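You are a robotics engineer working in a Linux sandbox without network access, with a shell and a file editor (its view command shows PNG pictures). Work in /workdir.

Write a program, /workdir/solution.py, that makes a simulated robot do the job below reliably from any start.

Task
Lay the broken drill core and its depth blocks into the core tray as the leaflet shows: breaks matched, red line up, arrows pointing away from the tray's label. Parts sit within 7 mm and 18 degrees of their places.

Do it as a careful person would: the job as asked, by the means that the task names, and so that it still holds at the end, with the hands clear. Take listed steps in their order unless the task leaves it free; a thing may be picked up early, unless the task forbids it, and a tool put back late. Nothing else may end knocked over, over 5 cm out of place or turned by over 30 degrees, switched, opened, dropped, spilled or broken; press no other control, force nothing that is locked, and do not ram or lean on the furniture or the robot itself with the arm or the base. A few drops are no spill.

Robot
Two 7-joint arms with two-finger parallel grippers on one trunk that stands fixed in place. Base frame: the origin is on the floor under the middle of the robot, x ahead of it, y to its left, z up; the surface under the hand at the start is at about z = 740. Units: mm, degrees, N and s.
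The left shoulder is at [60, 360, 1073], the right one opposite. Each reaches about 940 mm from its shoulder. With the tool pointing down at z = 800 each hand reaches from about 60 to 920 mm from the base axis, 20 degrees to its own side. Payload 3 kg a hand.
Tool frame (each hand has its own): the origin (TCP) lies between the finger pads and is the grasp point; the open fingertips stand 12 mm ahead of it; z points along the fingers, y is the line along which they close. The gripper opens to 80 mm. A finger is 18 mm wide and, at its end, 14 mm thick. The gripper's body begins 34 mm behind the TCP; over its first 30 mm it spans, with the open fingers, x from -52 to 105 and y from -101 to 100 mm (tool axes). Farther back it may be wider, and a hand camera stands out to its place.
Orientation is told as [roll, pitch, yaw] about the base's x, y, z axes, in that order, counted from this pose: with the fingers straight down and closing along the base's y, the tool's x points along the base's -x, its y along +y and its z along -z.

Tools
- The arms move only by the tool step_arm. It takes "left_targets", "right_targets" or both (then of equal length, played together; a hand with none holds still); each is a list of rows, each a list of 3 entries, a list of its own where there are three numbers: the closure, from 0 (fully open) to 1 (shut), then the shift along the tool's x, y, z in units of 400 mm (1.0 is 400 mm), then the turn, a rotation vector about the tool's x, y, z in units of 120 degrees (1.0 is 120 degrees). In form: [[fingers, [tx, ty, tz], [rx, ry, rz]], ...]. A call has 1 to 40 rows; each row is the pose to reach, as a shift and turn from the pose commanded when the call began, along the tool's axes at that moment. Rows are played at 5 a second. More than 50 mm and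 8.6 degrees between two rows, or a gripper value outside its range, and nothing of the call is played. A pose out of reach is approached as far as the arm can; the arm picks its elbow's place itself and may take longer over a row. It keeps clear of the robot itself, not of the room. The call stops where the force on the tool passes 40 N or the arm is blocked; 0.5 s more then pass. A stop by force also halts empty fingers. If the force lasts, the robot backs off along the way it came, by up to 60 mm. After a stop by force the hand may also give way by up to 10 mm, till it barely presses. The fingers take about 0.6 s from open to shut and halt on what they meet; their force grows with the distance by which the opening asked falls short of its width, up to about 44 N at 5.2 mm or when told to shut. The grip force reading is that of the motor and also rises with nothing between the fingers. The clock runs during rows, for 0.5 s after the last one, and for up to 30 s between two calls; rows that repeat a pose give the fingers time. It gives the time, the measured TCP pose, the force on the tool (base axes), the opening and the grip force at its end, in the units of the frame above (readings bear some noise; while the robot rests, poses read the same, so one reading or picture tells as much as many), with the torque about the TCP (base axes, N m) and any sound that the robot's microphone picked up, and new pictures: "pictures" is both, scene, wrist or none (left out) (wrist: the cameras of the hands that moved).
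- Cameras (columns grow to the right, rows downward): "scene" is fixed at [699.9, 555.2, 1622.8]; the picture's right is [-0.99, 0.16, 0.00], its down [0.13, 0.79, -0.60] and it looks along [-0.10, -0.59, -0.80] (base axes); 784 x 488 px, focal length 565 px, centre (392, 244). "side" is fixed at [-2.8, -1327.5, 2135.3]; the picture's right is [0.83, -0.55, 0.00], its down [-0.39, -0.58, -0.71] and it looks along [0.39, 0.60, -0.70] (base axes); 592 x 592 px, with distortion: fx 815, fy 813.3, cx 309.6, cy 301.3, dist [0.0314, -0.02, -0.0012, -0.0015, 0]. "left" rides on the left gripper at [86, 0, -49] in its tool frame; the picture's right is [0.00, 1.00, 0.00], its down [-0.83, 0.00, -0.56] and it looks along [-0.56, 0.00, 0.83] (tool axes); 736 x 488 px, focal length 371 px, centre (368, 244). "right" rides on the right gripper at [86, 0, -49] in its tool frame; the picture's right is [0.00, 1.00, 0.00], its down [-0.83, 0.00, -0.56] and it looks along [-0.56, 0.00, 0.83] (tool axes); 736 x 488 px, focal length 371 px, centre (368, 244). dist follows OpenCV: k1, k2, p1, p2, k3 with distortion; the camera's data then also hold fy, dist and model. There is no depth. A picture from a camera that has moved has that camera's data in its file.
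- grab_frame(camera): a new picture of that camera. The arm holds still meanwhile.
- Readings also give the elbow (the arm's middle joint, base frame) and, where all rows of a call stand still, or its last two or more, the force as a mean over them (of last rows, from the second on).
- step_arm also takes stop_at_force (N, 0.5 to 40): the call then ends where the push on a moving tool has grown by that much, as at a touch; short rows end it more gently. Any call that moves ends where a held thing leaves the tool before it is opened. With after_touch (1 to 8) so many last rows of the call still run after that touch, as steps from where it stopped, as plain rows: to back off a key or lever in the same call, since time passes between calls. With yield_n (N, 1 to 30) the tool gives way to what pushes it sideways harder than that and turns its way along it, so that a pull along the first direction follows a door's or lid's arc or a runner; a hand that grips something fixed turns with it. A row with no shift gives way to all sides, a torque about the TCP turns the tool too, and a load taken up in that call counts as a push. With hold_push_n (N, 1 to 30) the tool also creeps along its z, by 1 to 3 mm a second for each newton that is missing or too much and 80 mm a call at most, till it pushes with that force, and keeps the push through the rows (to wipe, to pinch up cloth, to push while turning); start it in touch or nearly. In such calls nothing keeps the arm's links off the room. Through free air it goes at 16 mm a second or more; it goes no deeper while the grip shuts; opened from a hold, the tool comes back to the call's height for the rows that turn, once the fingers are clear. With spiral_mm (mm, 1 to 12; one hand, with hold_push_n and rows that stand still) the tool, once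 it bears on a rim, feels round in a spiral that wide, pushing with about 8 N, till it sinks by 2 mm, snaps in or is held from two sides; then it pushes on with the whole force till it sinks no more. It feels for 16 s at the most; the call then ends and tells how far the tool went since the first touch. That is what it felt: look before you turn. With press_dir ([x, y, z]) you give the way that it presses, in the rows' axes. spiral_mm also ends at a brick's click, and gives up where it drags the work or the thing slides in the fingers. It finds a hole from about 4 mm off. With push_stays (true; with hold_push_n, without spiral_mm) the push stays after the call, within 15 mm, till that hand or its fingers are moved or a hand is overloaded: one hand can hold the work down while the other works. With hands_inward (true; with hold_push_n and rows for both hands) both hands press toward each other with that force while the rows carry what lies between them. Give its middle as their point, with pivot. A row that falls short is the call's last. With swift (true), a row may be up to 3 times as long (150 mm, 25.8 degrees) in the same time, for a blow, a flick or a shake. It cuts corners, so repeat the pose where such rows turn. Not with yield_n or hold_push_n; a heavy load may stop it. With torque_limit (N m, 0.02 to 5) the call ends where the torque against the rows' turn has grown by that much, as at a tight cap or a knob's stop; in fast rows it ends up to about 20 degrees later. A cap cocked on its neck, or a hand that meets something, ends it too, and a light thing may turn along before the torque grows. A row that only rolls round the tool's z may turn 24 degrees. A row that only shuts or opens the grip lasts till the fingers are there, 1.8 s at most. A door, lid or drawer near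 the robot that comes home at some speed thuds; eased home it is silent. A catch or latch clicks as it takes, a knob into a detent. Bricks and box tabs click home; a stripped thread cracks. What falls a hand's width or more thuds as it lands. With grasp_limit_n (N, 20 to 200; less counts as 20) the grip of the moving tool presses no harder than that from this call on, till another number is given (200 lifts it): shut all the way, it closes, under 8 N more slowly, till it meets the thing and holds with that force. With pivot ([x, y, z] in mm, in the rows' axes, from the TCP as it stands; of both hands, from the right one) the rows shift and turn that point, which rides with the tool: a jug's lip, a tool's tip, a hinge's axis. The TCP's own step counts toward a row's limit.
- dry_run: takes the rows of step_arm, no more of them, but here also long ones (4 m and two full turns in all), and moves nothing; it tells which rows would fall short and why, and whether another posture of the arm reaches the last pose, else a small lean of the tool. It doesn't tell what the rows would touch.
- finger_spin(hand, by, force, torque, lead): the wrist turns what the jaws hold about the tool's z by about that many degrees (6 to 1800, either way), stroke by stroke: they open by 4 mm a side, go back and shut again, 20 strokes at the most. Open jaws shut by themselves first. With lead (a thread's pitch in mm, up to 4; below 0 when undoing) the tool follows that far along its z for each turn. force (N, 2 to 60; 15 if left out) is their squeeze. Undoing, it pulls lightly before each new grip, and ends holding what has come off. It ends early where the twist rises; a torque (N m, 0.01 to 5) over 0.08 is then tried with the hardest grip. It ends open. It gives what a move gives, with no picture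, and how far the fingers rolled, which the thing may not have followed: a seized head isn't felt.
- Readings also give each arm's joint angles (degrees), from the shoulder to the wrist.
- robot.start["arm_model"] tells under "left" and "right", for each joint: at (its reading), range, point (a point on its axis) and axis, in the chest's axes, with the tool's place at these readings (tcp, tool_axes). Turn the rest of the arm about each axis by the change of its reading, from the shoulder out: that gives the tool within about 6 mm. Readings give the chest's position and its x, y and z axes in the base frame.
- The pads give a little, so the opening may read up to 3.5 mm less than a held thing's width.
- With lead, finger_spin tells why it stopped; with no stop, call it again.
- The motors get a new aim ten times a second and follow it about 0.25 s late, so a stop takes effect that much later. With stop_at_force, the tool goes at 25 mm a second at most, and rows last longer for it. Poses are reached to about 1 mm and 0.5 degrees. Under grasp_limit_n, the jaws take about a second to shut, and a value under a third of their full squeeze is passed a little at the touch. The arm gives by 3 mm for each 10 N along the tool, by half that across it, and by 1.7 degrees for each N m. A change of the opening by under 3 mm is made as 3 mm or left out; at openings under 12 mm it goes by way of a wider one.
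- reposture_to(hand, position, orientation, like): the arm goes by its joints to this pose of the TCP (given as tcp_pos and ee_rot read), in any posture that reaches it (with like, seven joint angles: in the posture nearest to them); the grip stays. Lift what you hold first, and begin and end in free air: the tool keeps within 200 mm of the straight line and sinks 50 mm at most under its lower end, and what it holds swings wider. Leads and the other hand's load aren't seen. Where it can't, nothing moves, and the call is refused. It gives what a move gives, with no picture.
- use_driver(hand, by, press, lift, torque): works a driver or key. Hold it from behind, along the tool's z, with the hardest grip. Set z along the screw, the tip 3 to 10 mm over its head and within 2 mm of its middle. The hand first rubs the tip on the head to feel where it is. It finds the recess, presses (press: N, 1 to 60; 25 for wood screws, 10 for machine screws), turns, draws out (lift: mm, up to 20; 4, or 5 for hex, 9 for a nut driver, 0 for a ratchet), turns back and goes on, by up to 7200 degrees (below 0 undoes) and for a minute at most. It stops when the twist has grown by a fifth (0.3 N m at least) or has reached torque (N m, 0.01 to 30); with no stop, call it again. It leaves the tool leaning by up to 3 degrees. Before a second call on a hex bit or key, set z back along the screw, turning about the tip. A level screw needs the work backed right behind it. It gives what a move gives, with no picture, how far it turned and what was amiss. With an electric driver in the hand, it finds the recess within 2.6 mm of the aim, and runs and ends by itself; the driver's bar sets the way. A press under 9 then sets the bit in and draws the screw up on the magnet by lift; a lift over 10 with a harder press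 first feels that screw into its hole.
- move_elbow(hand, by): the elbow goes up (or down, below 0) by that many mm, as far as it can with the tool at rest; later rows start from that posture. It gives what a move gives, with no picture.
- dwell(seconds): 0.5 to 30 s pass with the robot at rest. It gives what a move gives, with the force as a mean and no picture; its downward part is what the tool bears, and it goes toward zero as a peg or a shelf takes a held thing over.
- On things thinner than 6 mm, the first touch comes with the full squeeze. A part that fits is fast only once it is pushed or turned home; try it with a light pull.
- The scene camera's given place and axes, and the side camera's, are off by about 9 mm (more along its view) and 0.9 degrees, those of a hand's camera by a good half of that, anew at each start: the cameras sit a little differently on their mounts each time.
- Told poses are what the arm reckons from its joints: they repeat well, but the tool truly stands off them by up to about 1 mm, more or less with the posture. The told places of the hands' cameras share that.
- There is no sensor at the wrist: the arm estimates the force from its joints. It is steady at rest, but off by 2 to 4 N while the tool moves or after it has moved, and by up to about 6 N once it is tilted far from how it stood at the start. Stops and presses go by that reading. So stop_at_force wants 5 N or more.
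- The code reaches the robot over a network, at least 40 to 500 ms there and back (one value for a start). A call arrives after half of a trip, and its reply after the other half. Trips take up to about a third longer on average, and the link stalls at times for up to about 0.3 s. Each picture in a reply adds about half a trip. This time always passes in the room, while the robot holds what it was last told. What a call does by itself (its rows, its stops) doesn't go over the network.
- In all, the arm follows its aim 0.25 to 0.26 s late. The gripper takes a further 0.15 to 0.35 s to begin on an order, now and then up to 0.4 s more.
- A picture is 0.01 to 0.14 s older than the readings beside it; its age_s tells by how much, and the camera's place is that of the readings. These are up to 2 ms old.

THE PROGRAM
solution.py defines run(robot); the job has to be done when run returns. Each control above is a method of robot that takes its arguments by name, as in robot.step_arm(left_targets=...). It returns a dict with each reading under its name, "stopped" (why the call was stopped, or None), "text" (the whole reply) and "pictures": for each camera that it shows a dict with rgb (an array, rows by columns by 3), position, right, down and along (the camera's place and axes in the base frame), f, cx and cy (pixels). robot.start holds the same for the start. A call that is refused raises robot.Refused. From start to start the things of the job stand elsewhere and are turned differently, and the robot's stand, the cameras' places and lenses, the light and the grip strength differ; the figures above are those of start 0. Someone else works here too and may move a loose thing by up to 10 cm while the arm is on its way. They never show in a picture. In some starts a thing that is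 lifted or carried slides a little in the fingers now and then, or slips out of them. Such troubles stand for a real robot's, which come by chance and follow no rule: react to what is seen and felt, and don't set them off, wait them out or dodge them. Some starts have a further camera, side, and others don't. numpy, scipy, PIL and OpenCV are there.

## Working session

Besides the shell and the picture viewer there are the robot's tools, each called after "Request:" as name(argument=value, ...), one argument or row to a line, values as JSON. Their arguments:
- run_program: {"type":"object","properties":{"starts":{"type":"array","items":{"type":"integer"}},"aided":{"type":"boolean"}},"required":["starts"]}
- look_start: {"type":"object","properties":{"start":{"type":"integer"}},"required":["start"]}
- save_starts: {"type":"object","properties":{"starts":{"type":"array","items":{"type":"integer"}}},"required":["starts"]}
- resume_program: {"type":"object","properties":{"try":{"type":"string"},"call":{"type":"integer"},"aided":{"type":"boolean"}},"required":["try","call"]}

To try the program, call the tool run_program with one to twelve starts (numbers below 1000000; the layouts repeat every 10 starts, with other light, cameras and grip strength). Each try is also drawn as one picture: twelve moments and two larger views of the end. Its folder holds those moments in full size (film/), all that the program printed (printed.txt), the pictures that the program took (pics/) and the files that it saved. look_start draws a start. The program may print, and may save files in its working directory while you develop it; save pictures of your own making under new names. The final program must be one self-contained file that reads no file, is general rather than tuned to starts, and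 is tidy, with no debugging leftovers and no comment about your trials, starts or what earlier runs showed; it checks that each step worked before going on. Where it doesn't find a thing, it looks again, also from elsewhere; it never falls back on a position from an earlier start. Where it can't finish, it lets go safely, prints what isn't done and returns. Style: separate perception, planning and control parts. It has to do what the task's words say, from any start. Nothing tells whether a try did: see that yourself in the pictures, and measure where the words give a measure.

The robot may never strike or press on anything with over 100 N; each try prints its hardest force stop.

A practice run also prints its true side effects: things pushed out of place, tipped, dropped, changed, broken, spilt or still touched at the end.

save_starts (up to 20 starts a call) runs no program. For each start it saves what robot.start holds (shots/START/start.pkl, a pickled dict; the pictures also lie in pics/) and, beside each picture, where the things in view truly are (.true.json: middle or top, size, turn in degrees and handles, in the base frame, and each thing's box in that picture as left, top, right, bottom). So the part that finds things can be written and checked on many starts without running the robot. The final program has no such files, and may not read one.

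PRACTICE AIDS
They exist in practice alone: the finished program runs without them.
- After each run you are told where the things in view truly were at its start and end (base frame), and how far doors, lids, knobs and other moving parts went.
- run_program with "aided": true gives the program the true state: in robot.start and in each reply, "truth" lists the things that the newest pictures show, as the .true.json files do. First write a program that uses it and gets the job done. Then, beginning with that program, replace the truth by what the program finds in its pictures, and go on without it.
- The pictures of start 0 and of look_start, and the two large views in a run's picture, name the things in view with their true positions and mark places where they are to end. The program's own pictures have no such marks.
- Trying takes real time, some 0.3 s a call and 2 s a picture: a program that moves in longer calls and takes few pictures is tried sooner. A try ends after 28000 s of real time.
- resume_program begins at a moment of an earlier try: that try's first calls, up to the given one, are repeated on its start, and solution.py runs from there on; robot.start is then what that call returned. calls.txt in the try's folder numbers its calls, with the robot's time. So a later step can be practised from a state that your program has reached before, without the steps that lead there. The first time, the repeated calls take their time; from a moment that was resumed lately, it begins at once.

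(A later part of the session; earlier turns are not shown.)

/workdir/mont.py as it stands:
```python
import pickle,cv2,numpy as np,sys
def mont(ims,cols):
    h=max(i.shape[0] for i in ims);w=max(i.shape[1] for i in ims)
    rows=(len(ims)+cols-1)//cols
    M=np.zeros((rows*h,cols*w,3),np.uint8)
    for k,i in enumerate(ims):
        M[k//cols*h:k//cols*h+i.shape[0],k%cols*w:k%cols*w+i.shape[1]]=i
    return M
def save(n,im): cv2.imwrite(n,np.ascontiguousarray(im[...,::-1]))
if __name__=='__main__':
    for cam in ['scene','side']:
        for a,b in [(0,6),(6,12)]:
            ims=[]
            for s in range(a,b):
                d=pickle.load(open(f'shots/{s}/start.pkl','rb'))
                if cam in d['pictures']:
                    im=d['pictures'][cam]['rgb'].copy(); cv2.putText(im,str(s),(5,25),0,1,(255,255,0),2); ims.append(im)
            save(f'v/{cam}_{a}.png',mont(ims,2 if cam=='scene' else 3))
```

```bash
cd /workdir && cat src/f_control.py
```

```text
# ======================================================================================
# Control
# ======================================================================================

class Arm:
    """One arm with its gripper and its camera."""
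    ROWS_A_CALL = 22

    def __init__(self, robot, side):
        self.robot, self.side, self.camera = robot, side, Camera()
        self.home = tool_pose(np.multiply(HOME_PLACE, (1, SIDES[side], 1)))
        self.opening = WIDE_OPEN
        self.read(robot.start)

    def read(self, reply):
        roll, pitch, yaw = reply[f"{self.side}_ee_rot"]
        self.pose = pose(reply[f"{self.side}_tcp_pos"], yaw, pitch, roll) @ FINGERS_DOWN
        self.gap, self.elbow = reply[f"{self.side}_finger_gap"], reply[f"{self.side}_elbow"]

    @property
    def holding(self):
        return self.opening == 0 and self.gap > 10

    def play(self, tools, **options):
        """Plays tool poses as the rows of one call, and tells whether it ran to its end."""
        rows = [[float(1 - self.opening / WIDE_OPEN), (step[:3, 3] / 400).tolist(), (turn_of(step) / 120).tolist()]
                for step in inverse(self.pose) @ [*tools, tools[-1]]]
        reply = self.robot.step_arm(**{f"{self.side}_targets": rows}, **options)
        self.read(reply)
        return not reply["stopped"]

    def follow(self, path, **options):
        """Moves along a path of tool poses, and tells whether the tool came to rest at the last one."""
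        for tools in np.array_split(path, np.ceil(len(path) / self.ROWS_A_CALL)):
            leeway = 3 + norm((tools[-1] - self.pose)[:3, 3]) / 100
            if not (self.play(tools, **options) and alike(self.pose, tools[-1], 1.3, 0.8)):
                self.play([self.pose] * 3)
            if not alike(self.pose, tools[-1], leeway, leeway / 2):
                return False
        return True

    def raise_elbow(self):
        """Brings a sagging elbow back up to where the planner takes it to be."""
        sag = arm_joints(self.side, self.pose[None])[1][0, 2] - self.elbow[2]
        if sag > 20:
            with contextlib.suppress(self.robot.Refused):
                self.read(self.robot.move_elbow(hand=self.side, by=float(sag)))

    def unwind(self):
        """At home, undoes whatever twist the joints have taken on, which would cost reach."""
        joints = [float(angle * (1 if i % 2 else SIDES[self.side])) for i, angle in enumerate(HOME_JOINTS)]
        with contextlib.suppress(self.robot.Refused):
            self.read(self.robot.reposture_to(hand=self.side, position=self.home[:3, 3].tolist(),
                                              orientation=[0.0, 0.0, 0.0], like=joints))

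    def move(self, *tools):
        return self.follow(path_through(self.side, [self.pose, *tools]))

    def feel(self, *tools, force=10.0):
        """Like move, but slowly, and only until the tool meets something."""
        return self.follow(path_through(self.side, [self.pose, *tools], 4.5), stop_at_force=force)

    def grip(self, opening):
        self.opening = opening
        self.follow(np.array([self.pose] * 2))

    def look(self):
        reply = self.robot.grab_frame(camera=self.side)
        boxes = apply(self.pose, HAND_CORNERS.fingers(self.gap)).reshape(2, -1, 8, 3)
        covers = [np.concatenate(pair) for finger in boxes for pair in itertools.pairwise(finger)]
        return Picture(reply["pictures"][self.side], self.camera, covers)


class Job:
    """Lays the parts in the leaflet's order."""
    TRIES, SETBACKS, GOOD_FIT, PASSABLE_FIT = 24, 3, (4.0, 6.0), (5.5, 12.0)

    def __init__(self, robot):
        self.arms = {side: Arm(robot, side) for side in SIDES}
        self.scene = Scene()
        self.planner = Planner(self.scene)
        self.tray_disturbed = False

    def run(self):
        if not any(self.survey(shift) for shift in (0 * X, -40 * X + 60 * Y, -60 * Y - 60 * Z)):
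            print("The tray could not be found.")
            return
        for part in self.scene.parts:
            self.search(part)
        for _ in range(3):
            turns = []
            while due := [part for part in self.undone() if turns.count(part) < 2]:
                turns.append(due[0])
                self.lay(due[0])
                if self.tray_disturbed:
                    self.inspect()
            self.inspect()
            if not self.undone():
                distance, angle = np.max([self.scene.misfit(part) for part in self.scene.parts], axis=0)
                print(f"Done: all parts are seen within {distance:.1f} mm and {angle:.1f} degrees of their places.")
                return

    def undone(self):
        return [part for part in self.scene.parts if not self.sits(part, self.PASSABLE_FIT)]

    def sits(self, part, limits):
        return np.less(self.scene.misfit(part), limits).all()

    def survey(self, shift):
        """Looks the table over from high up and from close by, and maps all that is on it."""
        scene, cameras = self.scene, [Camera() for _ in SIDES]
        for arm, camera in zip(self.arms.values(), cameras):
            arm.camera = camera
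        self.arms["right"].move(self.arms["right"].home)
        high = self.tour({side: [tool_pose(shift + (440, y + step, 1230), 0, -14) for y in ys for step in (35, 8, -35)]
                          for side, ys in (("left", [300]), ("right", [-150, -560]))})
        for camera in cameras:
            camera.table_colour = usual_table_colour([view for view in high if view.camera is camera], scene.height)
        if not scene.find_tray(high):
            return False
        low = self.tour({side: self.close_views(side) for side in SIDES})
        if not scene.calibrate(low, cameras):
            return False
        for picture in high + low:
            picture.locate()
            scene.note_bare_table(picture)
        scene.find_outline()
        scene.leaflet = find_leaflet(high[::3] + low, scene.tray.pose)
        scene.find_racks(high[::3] + low)
        scene.find_parts(high[::3] + low)
        scene.find_clutter(zip(high[::3], high[1::3], high[2::3]), high + low)
        return True

    def tour(self, views):
        """Pictures from poses high enough to need no planning, one arm after the other."""
        pictures = []
        for side, tools in views.items():
            arm = self.arms[side]
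            for tool in tools:
                arm.move(tool)
                pictures.append(arm.look())
            if arm.move(arm.home):
                arm.unwind()
        return pictures

    def close_views(self, side):
        """Poses that show an end of the tray from several sides, and then the table beside it."""
        views = [(-85, 130, 160, 85, 0), (-55, 130, 160, 0, -15), (-105, 130, 160, 0, 12), (-85, 150, 160, -85, 0),
                 (0, 320, 220, 0, -6), (-170, 250, 260, 0, 5), (-170, 440, 260, 0, 5)]
        return [tool_pose(self.scene.tray.pose[:3, 3] + (x, y * SIDES[side], z), yaw * SIDES[side], pitch)
                for x, y, z, yaw, pitch in views]

    def travel(self, arm, goal, load=None):
        """Brings a hand to a pose by a clear path, with the other arm out of the way."""
        return all(self.park(other) for other in self.arms.values() if other is not arm) and self.go(arm, goal, load)

    def go(self, arm, goal, load=None):
        path = self.planner.route(arm.side, arm.pose, goal, max(arm.opening, arm.gap), load)
        if arrived := path is not None and arm.follow(path):
            arm.raise_elbow()
        return arrived

    def park(self, arm):
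        if not alike(arm.pose, arm.home, 30, 10) and self.go(arm, arm.home):
            arm.unwind()
        return alike(arm.pose, arm.home, 150, 180)

    def look_at(self, point, distance):
        """A picture of a point, or None where no hand gets there."""
        side, tool = self.planner.view_of(point, distance)
        return self.arms[side].look() if side and self.travel(self.arms[side], tool) else None

    def search(self, part):
        """Looks for a part: closely wherever there is a clue, and then all over the table.

        It may have shoved others aside and lie in their room, so those are measured anew where it doesn't show.
        """
        scene = self.scene
        spots = [scene.tray.pose[:3, 3] + (x, y, 0) for x, y in
                 ((-130, -440), (-130, -150), (-130, 150), (-130, 440), (0, 0), (110, -350), (110, 380))]
        spots.sort(key=lambda spot: min((norm(spot - clue[:3, 3]) for clue in part.clues), default=0))
        followed = 0
        while part.pose is None and spots:
            if followed < min(len(part.clues), 5):
                spot, distance = np.r_[part.clues[followed][:2, 3], scene.height + 20], 210
                followed += 1
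            else:
                spot, distance = spots.pop(0), 330
            if picture := self.look_at(spot, distance):
                scene.review(picture)
                if part.pose is None and (neighbours := scene.parts_shown(picture, spot, distance / 2)):
                    scene.review(picture, neighbours)
        return part.pose is not None

    def lay(self, part):
        """Moves a part until it is seen to sit at its place, or no way is left."""
        setbacks = 0
        for _ in range(self.TRIES):
            if setbacks == self.SETBACKS or not self.search(part) or self.sits(part, self.GOOD_FIT):
                return
            move = self.planner.next_move(part)
            blocked = not move.side
            if move.side and (move := self.approach(move)).side:
                if move.kind is touches:
                    self.roll(move)
                elif (move := self.pick(move)).side:
                    blocked = not self.put(move) and move.part.pose is not None
            if blocked:
                setbacks += 1
                self.inspect()
                if part.pose is not None and (picture := self.look_at(part.pose[:3, 3], 210)):
                    self.scene.review(picture, [part])

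    def approach(self, move):
        """Takes a close look at a part from above its grasp, and gives the move as it should then be made."""
        arm, part, expected = self.arms[move.side], move.part, move.part.pose
        arm.opening = move.opening
        if arrived := self.travel(arm, above(expected @ move.grasp, HOVER)):
            self.scene.review(arm.look(), [part])
        else:
            self.park(arm)
        if not arrived or part.pose is None:
            self.planner.mishaps[arm.side].append(expected @ move.grasp)
        elif alike(part.pose, expected, 12, 15) and not self.sits(part, self.GOOD_FIT):
            return self.planner.refined(move)
        return NO_MOVE

    def roll(self, move):
        """Rolls a core a little way under a fingertip, and looks how it has come to lie."""
        arm, part = self.arms[move.side], move.part
        right = np.cross(part.pose[:3, 0], Z)
        stroke = STROKE * np.sign(right @ (move.end - part.pose)[:3, 3])
        tool = moved(part.pose @ move.grasp, -stroke / 4 * right)
        arm.feel(above(tool, HOVER - 10), moved(tool, 6 * Z), moved(tool, -4 * Z))
        if alike(arm.pose, tool, 6, 3):
            arm.feel(moved(arm.pose, -3 * Z), moved(arm.pose, stroke * right - 3 * Z), force=25.0)
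            part.pose = rolled(part.pose, stroke / 2)
        else:
            self.planner.mishaps[arm.side].append(tool)
        arm.move(above(arm.pose, 15), above(arm.pose, HOVER))
        self.scene.review(arm.look(), [part])

    def pick(self, move):
        """Grips and lifts a part, and gives the move to go on with if the part is then in the hand."""
        arm, part, tool = self.arms[move.side], move.part, move.part.pose @ move.grasp
        arm.opening = move.opening
        if arm.feel(above(tool, HOVER - 10), tool):
            arm.grip(0)
            if not arm.holding or move.kind is square_grasps and abs(arm.gap + SPARE_OPENING - move.opening) > 4:
                arm.grip(move.opening)
        if not arm.holding:
            self.planner.mishaps[arm.side].append(tool)
            arm.move(above(arm.pose, HOVER + tool[2, 3] - arm.pose[2, 3]))
            return NO_MOVE
        if move.kind is skew_grasps and isinstance(part.shape, Core) and arm.gap < 2 * Core.RADIUS + 2:
            move = squared(move)
        arm.move(moved(arm.pose, 12 * Z), moved(arm.pose, self.planner.hover_at(part.pose) * Z))
        return move if self.still_held(arm, part) else NO_MOVE

    def still_held(self, arm, part):
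        """Whether a part is in the hand. If it has slipped out, it is to be looked for under the hand."""
        part.clues = [arm.pose] + (part.clues[:1] if part.held else [])
        part.pose, part.held = None, arm.holding
        if not part.held:
            print(f"The {part.name} slipped out of the hand.")
            arm.opening = WIDE_OPEN
            self.tray_disturbed |= self.scene.tray.distance(arm.pose[None, :3, 3], 200)[0] < 200
        return part.held

    def put(self, move):
        """Lets the held part go at the move's end, or else at some free spot. Tells whether it got to its end."""
        arm, part = self.arms[move.side], move.part
        to_place, diverted = self.scene.misfit(part, move.end)[0] < 1, False
        for attempt in range(5):
            hover = moved(move.end @ move.grasp, self.planner.hover_at(move.end) * Z)
            arrived = self.travel(arm, hover, apply(inverse(move.grasp), part.shape.skin))
            picture = arm.look()
            if not self.still_held(arm, part):
                return False
            if move.kind is square_grasps:
                move = move._replace(grasp=self.scene.measure_grasp(picture, part, arm.pose, move.grasp))
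            picture.cover(apply(arm.pose @ inverse(move.grasp), 1.1 * part.shape.corners))
            self.scene.measure_tray(picture)
            self.scene.review(picture)
            ends = self.planner.goals(part, np.arange(-6, 6.1, 1.5)) if to_place else [(move.end, 0.0)]
            ready = self.planner.release(move, [pair for pair in ends if alike(pair[0], move.end, 15, 30)])
            if arrived and ready.side and self.lower(arm, ready):
                self.let_go(arm, ready)
                return not diverted
            if not self.still_held(arm, part):
                return False
            self.planner.mishaps[arm.side].append(move.end @ move.grasp)
            if attempt or not ready.side:
                spare = self.planner.release(move, self.planner.rests(part, part.shape.rests_near(move.end), False))
                if spare.side:
                    move, to_place, diverted = spare, False, True
        self.touch_down(arm)
        self.let_go(arm, move)
        return False

    def lower(self, arm, move):
        """Brings the held part down clear of its neighbours, and then up against them."""
        tool = moved(move.end @ move.grasp, max(move.lift, 0.5) * Z)
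        entry = moved(tool, self.planner.entry(move.part, move.end) + 2 * Z)
        arm.feel(moved(entry, (self.planner.hover_at(move.end) - 10) * Z), entry, moved(tool, 2 * Z), tool)
        if alike(arm.pose, tool, 4 if move.kind is square_grasps else 10, 3) or alike(arm.pose, entry, 3, 3):
            return True
        arm.move(moved(arm.pose, (HOVER + tool[2, 3] - arm.pose[2, 3]) * Z))
        return False

    def touch_down(self, arm):
        arm.feel(moved(arm.pose, (self.scene.height + PAD_AHEAD - arm.pose[2, 3]) * Z))

    def let_go(self, arm, move):
        """Opens the hand, draws it back and looks how the part has come to lie."""
        move.part.pose, move.part.held = moved(arm.pose @ inverse(move.grasp), -move.lift * Z), False
        arm.grip(move.opening)
        arm.move(above(arm.pose, 15), above(arm.pose, HOVER))
        self.scene.review(arm.look(), [move.part])

    def inspect(self):
        """Measures all parts in the tray once more from above."""
        self.tray_disturbed = False
        for x in (95, -95):
            if picture := self.look_at(apply(self.scene.tray.pose, (x, -10, 20)), 250):
                self.scene.measure_tray(picture)
                self.scene.review(picture, [part for part in self.scene.parts
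                                            if part.place[0, 3] * x > 0 and self.scene.misfit(part)[0] < 20])

    def finish(self):
        """Sets down whatever is still held, takes the hands clear and tells what isn't done."""
        for part in self.undone():
            print(f"Not done: the {part.name} is not at its place in the tray.")
        for arm in self.arms.values():
            if arm.holding:
                self.touch_down(arm)
                arm.grip(min(arm.gap + SPARE_OPENING, WIDE_OPEN))
                arm.move(above(arm.pose, HOVER))
            self.park(arm)


def run(robot):
    job = Job(robot)
    try:
        job.run()
    except robot.Refused as refusal:
        print(f"The robot refused a move: {refusal}")
    finally:
        job.finish()
```

```bash
cd /workdir && sed -n 1,80p runs/025_start70/log.txt | cut -c1-200; cat dev.py; cat t43.py; cat runs/025_start70/printed.txt | head -60
```

```text
 60    96 survey True [ 715.5 -260.5  739.9][-90.   -0.    0.1] 2 racks, leaflet [ -0.1 109.8  -0.2] missing ['long limestone piece'] 497s
 60    96   SEARCHED yellow depth block True
 60    96   SEARCHED short laterite piece True
 60    96   SEARCHED long laterite piece True
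 60    96   SEARCHED short sandstone piece True
 60    96   SEARCHED long sandstone piece True
 60    96   SEARCHED green depth block True
 60    96   SEARCHED long marl piece True
 60    96   SEARCHED short marl piece True
 63   131    FOUND long limestone piece [ 638.8 -621.6  765.9][88.6  0.  -0.1] 
 63   131   SEARCHED long limestone piece True
 63   131   SEARCHED short limestone piece True
 63   131   SEARCHED red depth block True
 63   131   SEARCHED short basalt piece True
 63   131   SEARCHED long basalt piece True
 63   131   SEARCHED short granite piece True
 63   131   SEARCHED long granite piece True
 63   131   SEARCHED white depth block True
 63   131 LAY yellow depth block [ 546.3 -277.7  759.9][88.9 -0.  -0. ]
 63   131   SEARCHED yellow depth block True
 63   131   plan yellow depth block right 1.5 squar open 28 lift 0.0 GOAL 0.1s
 66   141    measure yellow depth block [ 545.8 -277.4  759.9][89. -0. -0.]  scores [9.7 9.7 9.7]
 68   147    grip r 0 gap 19.1 [ 545.6 -277.1  780.6] yaw 179 tilt 0 lean 0 F [ 0.3 -0.1 -1.6]
 72   157    hold [-0.  -0.  -0.8][-0.  -0.1 -1. ] 
 72   157    tray True [ 715.9 -260.8  739.9][-89.9  -0.    0.1]
 74   162    grip r 28 gap 27.1 [ 773.8 -117.9  786.7] yaw -0 tilt 1 lean 0 F [1.  0.  0.5]
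 76   164    measure yellow depth block PLACE [-0.2  0.1  0. ][-0.6  0.  -0.1]  scores [ 9.2  9.2 11.5]
 76   164   SEARCHED yellow depth block True
 76   164 LAY short laterite piece [ 527.9 -503.1  757.9][-99.3   0.   -0. ]
 76   164   SEARCHED short laterite piece True
 76   164   plan short laterite piece right 3.1 squar open 44 lift 0.7 GOAL 0.3s
 79   171    measure short laterite piece [ 527.4 -502.5  757.9][-99.2   0.   -0.1]  scores [9.6 9.7 9.7]
 81   177    grip r 0 gap 35.6 [ 527.3 -502.6  767.3] yaw 81 tilt 5 lean -4 F [ 1.4 -0.3 -0.3]
 85   186    hold [ 0.5  0.  -0.2][ 0.4  0.4 -0.1] 
 85   186    tray True [ 715.6 -261.4  739.9][-89.9  -0.    0.1]
 87   192    grip r 44 gap 43.7 [ 772.3 -158.7  773.7] yaw 90 tilt 6 lean -6 F [ 0.8  0.1 -0.5]
 89   194    measure short laterite piece PLACE [ 0.1  0.1 -0. ][-0.4  0.1 -0.4]  scores [ 8.8  8.7 10.9]
 89   194   SEARCHED short laterite piece True
 89   194 LAY long laterite piece [550.5 122.  757.9][-102.     0.    -1.5]
 89   194   SEARCHED long laterite piece True
 89   194   plan long laterite piece right 3.0 squar open 44 lift 0.7 GOAL 0.4s
 91   198    measure long laterite piece [550.7 121.8 757.9][-101.9   -0.    -0.4]  scores [10.4 10.4 10.4]
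 93   204    grip r 0 gap 35.6 [550.  121.8 767. ] yaw 78 tilt 4 lean -4 F [ 0.5 -0.1  0. ]
 97   213    hold [-0.7 -0.2  0.2][-0.   0.1  0.4] 
 97   213    tray True [ 715.3 -261.4  739.9][-89.9  -0.    0.1]
 99   219    grip r 44 gap 43.7 [ 772.2 -231.3  773.3] yaw 90 tilt 6 lean -6 F [ 2.5 -0.6 -2.4]
101   221    measure long laterite piece PLACE [ 0.6 -0.  -0.1][ 0.3  0.  -1.4]  scores [ 9.6  9.6 12.1]
101   221   SEARCHED long laterite piece True
101   221 LAY short sandstone piece [873.1 221.3 757.9][43.6  0.   1. ]
101   221   SEARCHED short sandstone piece True
101   221   plan short sandstone piece left 20.4 squar open 44 lift 0.0 REST [544.  -20.  757.9][180.  -0.   0.] 4.5s
107   240    measure short sandstone piece None  scores [0. 0. 0.]
107   240   SEARCHED short sandstone piece True
107   240   plan NO MOVE
107   240 INSPECT
114   256    tray True [ 715.6 -261.1  739.9][-90.   -0.    0.1]
116   259    tray True [ 716.1 -261.3  739.9][-89.9  -0.    0.1]
116   259    measure yellow depth block PLACE [-1.6  1.3  0. ][-1.4  0.  -0.1]  scores [6.9 6.6 8.3]
116   259    measure short laterite piece PLACE [ 0.5 -0.4 -0. ][-0.5  0.  -2. ]  scores [ 9.2  9.2 11.5]
116   259    measure long laterite piece PLACE [ 0.5 -0.2 -0.1][ 0.2  0.1 -1.5]  scores [ 9.5  9.5 11.9]
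122   273    measure short sandstone piece [940.1 246.8 757.9][ 47.6  -0.  -90.5]  scores [9.3 9.3 9.3]
122   273   SEARCHED short sandstone piece True
122   273   plan NO MOVE
122   273 INSPECT
127   285    tray True [ 715.7 -261.   739.9][-89.9  -0.    0.1]
129   288    tray True [ 716.3 -261.   739.9][-90.   -0.    0.1]
129   288    measure yellow depth block PLACE [-0.7 -0.4  0. ][-1.6  0.  -0.1]  scores [6.6 6.3 8.9]
129   288    measure short laterite piece PLACE [ 0.6 -0.5 -0. ][-0.5  0.  -2.1]  scores [ 9.2  9.1 11.5]
129   288    measure long laterite piece PLACE [ 0.6  0.1 -0.1][ 0.4  0.1 -0.9]  scores [ 8.6  8.5 10.7]
135   302    measure short sandstone piece [939.9 246.6 757.9][ 47.6   0.  -90.6]  scores [9.2 9.2 9.2]
135   302   SEARCHED short sandstone piece True
135   302   plan NO MOVE
135   302 INSPECT
140   315    tray True [ 715.8 -261.1  739.9][-90.   -0.    0.1]
142   318    tray True [ 715.9 -261.1  739.9][-90.   -0.    0.1]
142   318    measure yellow depth block PLACE [-0.4 -0.7  0. ][-2.   0.  -0.1]  scores [6.6 6.9 8.7]
142   318    measure short laterite piece PLACE [ 0.6  0.1 -0. ][-1.1  0.1 -0.3]  scores [ 8.4  8.4 10.5]
142   318    measure long laterite piece PLACE [ 0.7  0.  -0.1][ 0.2  0.1 -1.2]  scores [ 8.3  8.4 10.5]
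148   332    measure short sandstone piece [940.1 246.7 757.9][ 47.6   0.  -90.6]  scores [9.4 9.4 9.4]
148   332 LAY short sandstone piece [940.1 246.7 757.9][ 47.6   0.  -90.6]
import os
os.environ['OMP_NUM_THREADS']='1';os.environ['OPENBLAS_NUM_THREADS']='1'
import glob,pickle,re,time,sys
from mont import mont,save
for f in sorted(glob.glob('/workdir/src/[a-z]_*.py')): exec(compile(open(f).read(),f,'exec'))
np.set_printoptions(precision=2,suppress=True,linewidth=170)
TR={0:(715,-259),1:(765,-59),2:(715,-109),3:(765,-159),4:(715,-109),5:(715,-259),6:(715,-159),7:(715,-159),8:(715,-59),9:(715,-59)}
def toolof(o,side):
    r,p,y=o[side+'_ee_rot'];return pose(o[side+'_tcp_pos'],y,p,r)@np.diag([-1.,1,-1,1])
def fingers(gap):
    out=[]
    for s in(1,-1):
        out.append(np.array([(x,s*(gap/2+y),z) for x in(-9.5,9.5) for y,z in((0,12.5),(14,12.5),(0,-7),(16,-7))]))
        out.append(np.array([(x,s*(gap/2+y),z) for x in(-11,11) for y,z in((9,-6),(17,-6),(14,-34),(28,-30))]))
    return out
def picof(o,cams,side=None):
    side=side or o['side'];T=toolof(o,side)
    return Picture(o['pictures'][side],cams[side],[apply(T,c) for c in fingers(o[side+'_finger_gap'])])
def draw(p,items,im=None,others=(),g=1.3,s=1):
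    if im is None: im=cv2.resize(np.clip(p.rgb*g,0,255).astype(np.uint8),None,fx=s,fy=s,interpolation=cv2.INTER_CUBIC)
    for sh,T in items:
        e=find_edges(p,sh,T,[o for o in others if o.pose is not T],3)
        if e is None: continue
        for a,w in zip(p.project(apply(T,e.points)),e.weights):
            u,v=((a+.5)*s-.5).round().astype(int);im[max(v,0):v+min(s,2),max(u,0):u+min(s,2)]=(0,255,0) if w>.5 else (255,0,255)
    return im
def load(f):
    d=pickle.load(open(f,'rb'));l,r,T=pickle.load(open(f.replace('out.pkl','cal.pkl'),'rb'))
    cams={k:Camera() for k in('left','right')};cams['left'].__dict__.update(l);cams['right'].__dict__.update(r)
    P=[picof(o,cams) for o in d['out'] if o['tag']!='finger']
    return P,T,TRUTH(int(re.search(r'start(\d+)',f)[1])),cams
def TRUTH(s):
    import json
    T={}
    for st in (s%10,s%10+10):
        for f in sorted(glob.glob(f'/workdir/shots/{st}/pics/*.true.json')):
            for t in json.load(open(f))['things']: T.setdefault(t['name'],t)
    return T
SETS=[f.replace('cal.pkl','out.pkl') for f in sorted(glob.glob('/workdir/runs/00[56]_*/cal.pkl'))]
SH={n:s for _,r in LEAFLET for n,_,s in r}
class Run:
    def __init__(s,name):
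        s.dir=glob.glob(f'/workdir/runs/{name}*')[0] if '/' not in name else name
        s.d=pickle.load(open(s.dir+'/state.pkl','rb'));s.looks=s.d['looks'];s.start=int(re.search(r'start(\d+)',s.dir)[1])
        s.files=[f for f in sorted(glob.glob(s.dir+'/pics/*.png'),key=lambda f:int(os.path.basename(f).split('_')[0])) if '/000_' not in f]
        s.cams={k:Camera() for k in SIDES}
        for k in SIDES: s.cams[k].__dict__.update(s.d['cams'][k])
    def idx(s,n): return [l['n'] for l in s.looks].index(n)
    def pic(s,i):
        l=s.looks[i];return Picture(dict(l['shot'],rgb=np.ascontiguousarray(cv2.imread(s.files[i])[...,::-1])),s.cams[l['side']],list(l['covers']))
    def scene(s,i=None):
        v=s.d['survey'];d=v if i is None else s.looks[i]['scene']
        S=Scene();S.tray.pose=d['tray'];S.height=v['tray'][2,3];S.racks=[Thing(RACK,r) for r in d['racks']];S.bare=v['bare'].copy();S.clutter=cKDTree(v['obst'])
        if v['leaflet']: S.leaflet=Thing(leaflet_stand(v['leaflet'][0]),v['leaflet'][1])
        for p,T,h in zip(S.parts,d['parts'],d['held']):p.pose=T;p.held=h
        S.find_outline();return S
def part_of(S,name): return [p for p in S.parts if p.name.startswith(name)][0]
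def mapim(S):
    O=S.clutter.data;pts=O[np.argsort(O[:,2])];im=cv2.resize(np.dstack([S.bare*70]*3).astype(np.uint8),None,fx=2,fy=2,interpolation=0)
    for t in S.solids(): cv2.polylines(im,[cv2.convexHull(((apply(t.pose,t.shape.corners)[:,1::-1]-[-1000,380])/2).astype(np.int32))],True,(255,255,255))
    col=cv2.applyColorMap(np.clip((pts[:,2]-720)*.8,0,255).astype(np.uint8),cv2.COLORMAP_TURBO)[:,0,::-1]
    for q,k in zip(((pts[:,:2]-[380,-1000])/2).astype(int),col):
        if q.min()>=0: im[q[0]:q[0]+2,q[1]:q[1]+2]=k
    return im
def crop(v,items,c,others=(),h=120,mm=45,body=True):
    s=h/(mm*v.focal/norm(v.eye-c));u,w=v.project(c)
    M=np.array([[s,0,h-s*u],[0,s,h-s*w]])
    im=cv2.warpAffine(np.clip(v.rgb*1.3,0,255).astype(np.uint8),M,(2*h,2*h),flags=cv2.INTER_CUBIC)
    for sh,T in items:
        e=None if T is None else find_edges(v,sh,T,others,3)
        if e is None: continue
        for a,k in zip(v.project(apply(T,e.points)),e.weights):
            x,y=(M@np.r_[a,1]).round().astype(int)
            if min(x,y)>=0: im[y:y+2,x:x+2]=(0,255,0) if k>.5 else (255,0,255)
    if not body: return im
    b=cv2.warpAffine((v.body(items[0][0])*v.open*255).astype(np.uint8),M,(2*h,2*h))
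    return np.vstack([im,np.dstack([b]*3)])
def sheet(ims,k=6,f='v/a.png'):
    ims=list(ims);k=min(k,len(ims))
    while len(ims)%k: ims.append(ims[0]*0)
    cv2.imwrite(f,np.vstack([np.hstack(ims[i:i+k]) for i in range(0,len(ims),k)])[...,::-1])
def lab(im,t):
    im=np.ascontiguousarray(im);cv2.putText(im,t,(3,14),0,.45,(255,255,0),1);return im
from dev import *
R=Run('021_start54');i=R.idx(208);S=R.scene(i);p=part_of(S,'long sand');P=Planner(S)
print(p.pose)
im=mapim(S);cv2.imwrite('v/a.png',im[::-1,::-1,::-1])
O=S.clutter.data;d=p.distance(O,200);k=d<90
print(k.sum());o=O[k][np.argsort(d[k])][:30];print(o)
g=square_grasps(p);t=p.pose@g.tools
for side in SIDES:
    c=g.costs+P.reach_costs(side,t);k=np.argsort(c)[:10];print(side,c[k])
    if np.isfinite(c[k]).any():
        print(P.finger_room(t[k],g.openings[k],p),P.arm_room(side,t[k],p))
k=(O[:,0]<720)&(O[:,1]<-540)&(O[:,1]>-640)
o=O[k];print(len(o));print(o[np.lexsort(o.T)][::max(1,len(o)//80)])
for l in R.looks[:6]: print(l['n'],l['side'],l['shot']['position'],l['tool'][:3,3])
Not done: the short sandstone piece is not at its place in the tray.
```

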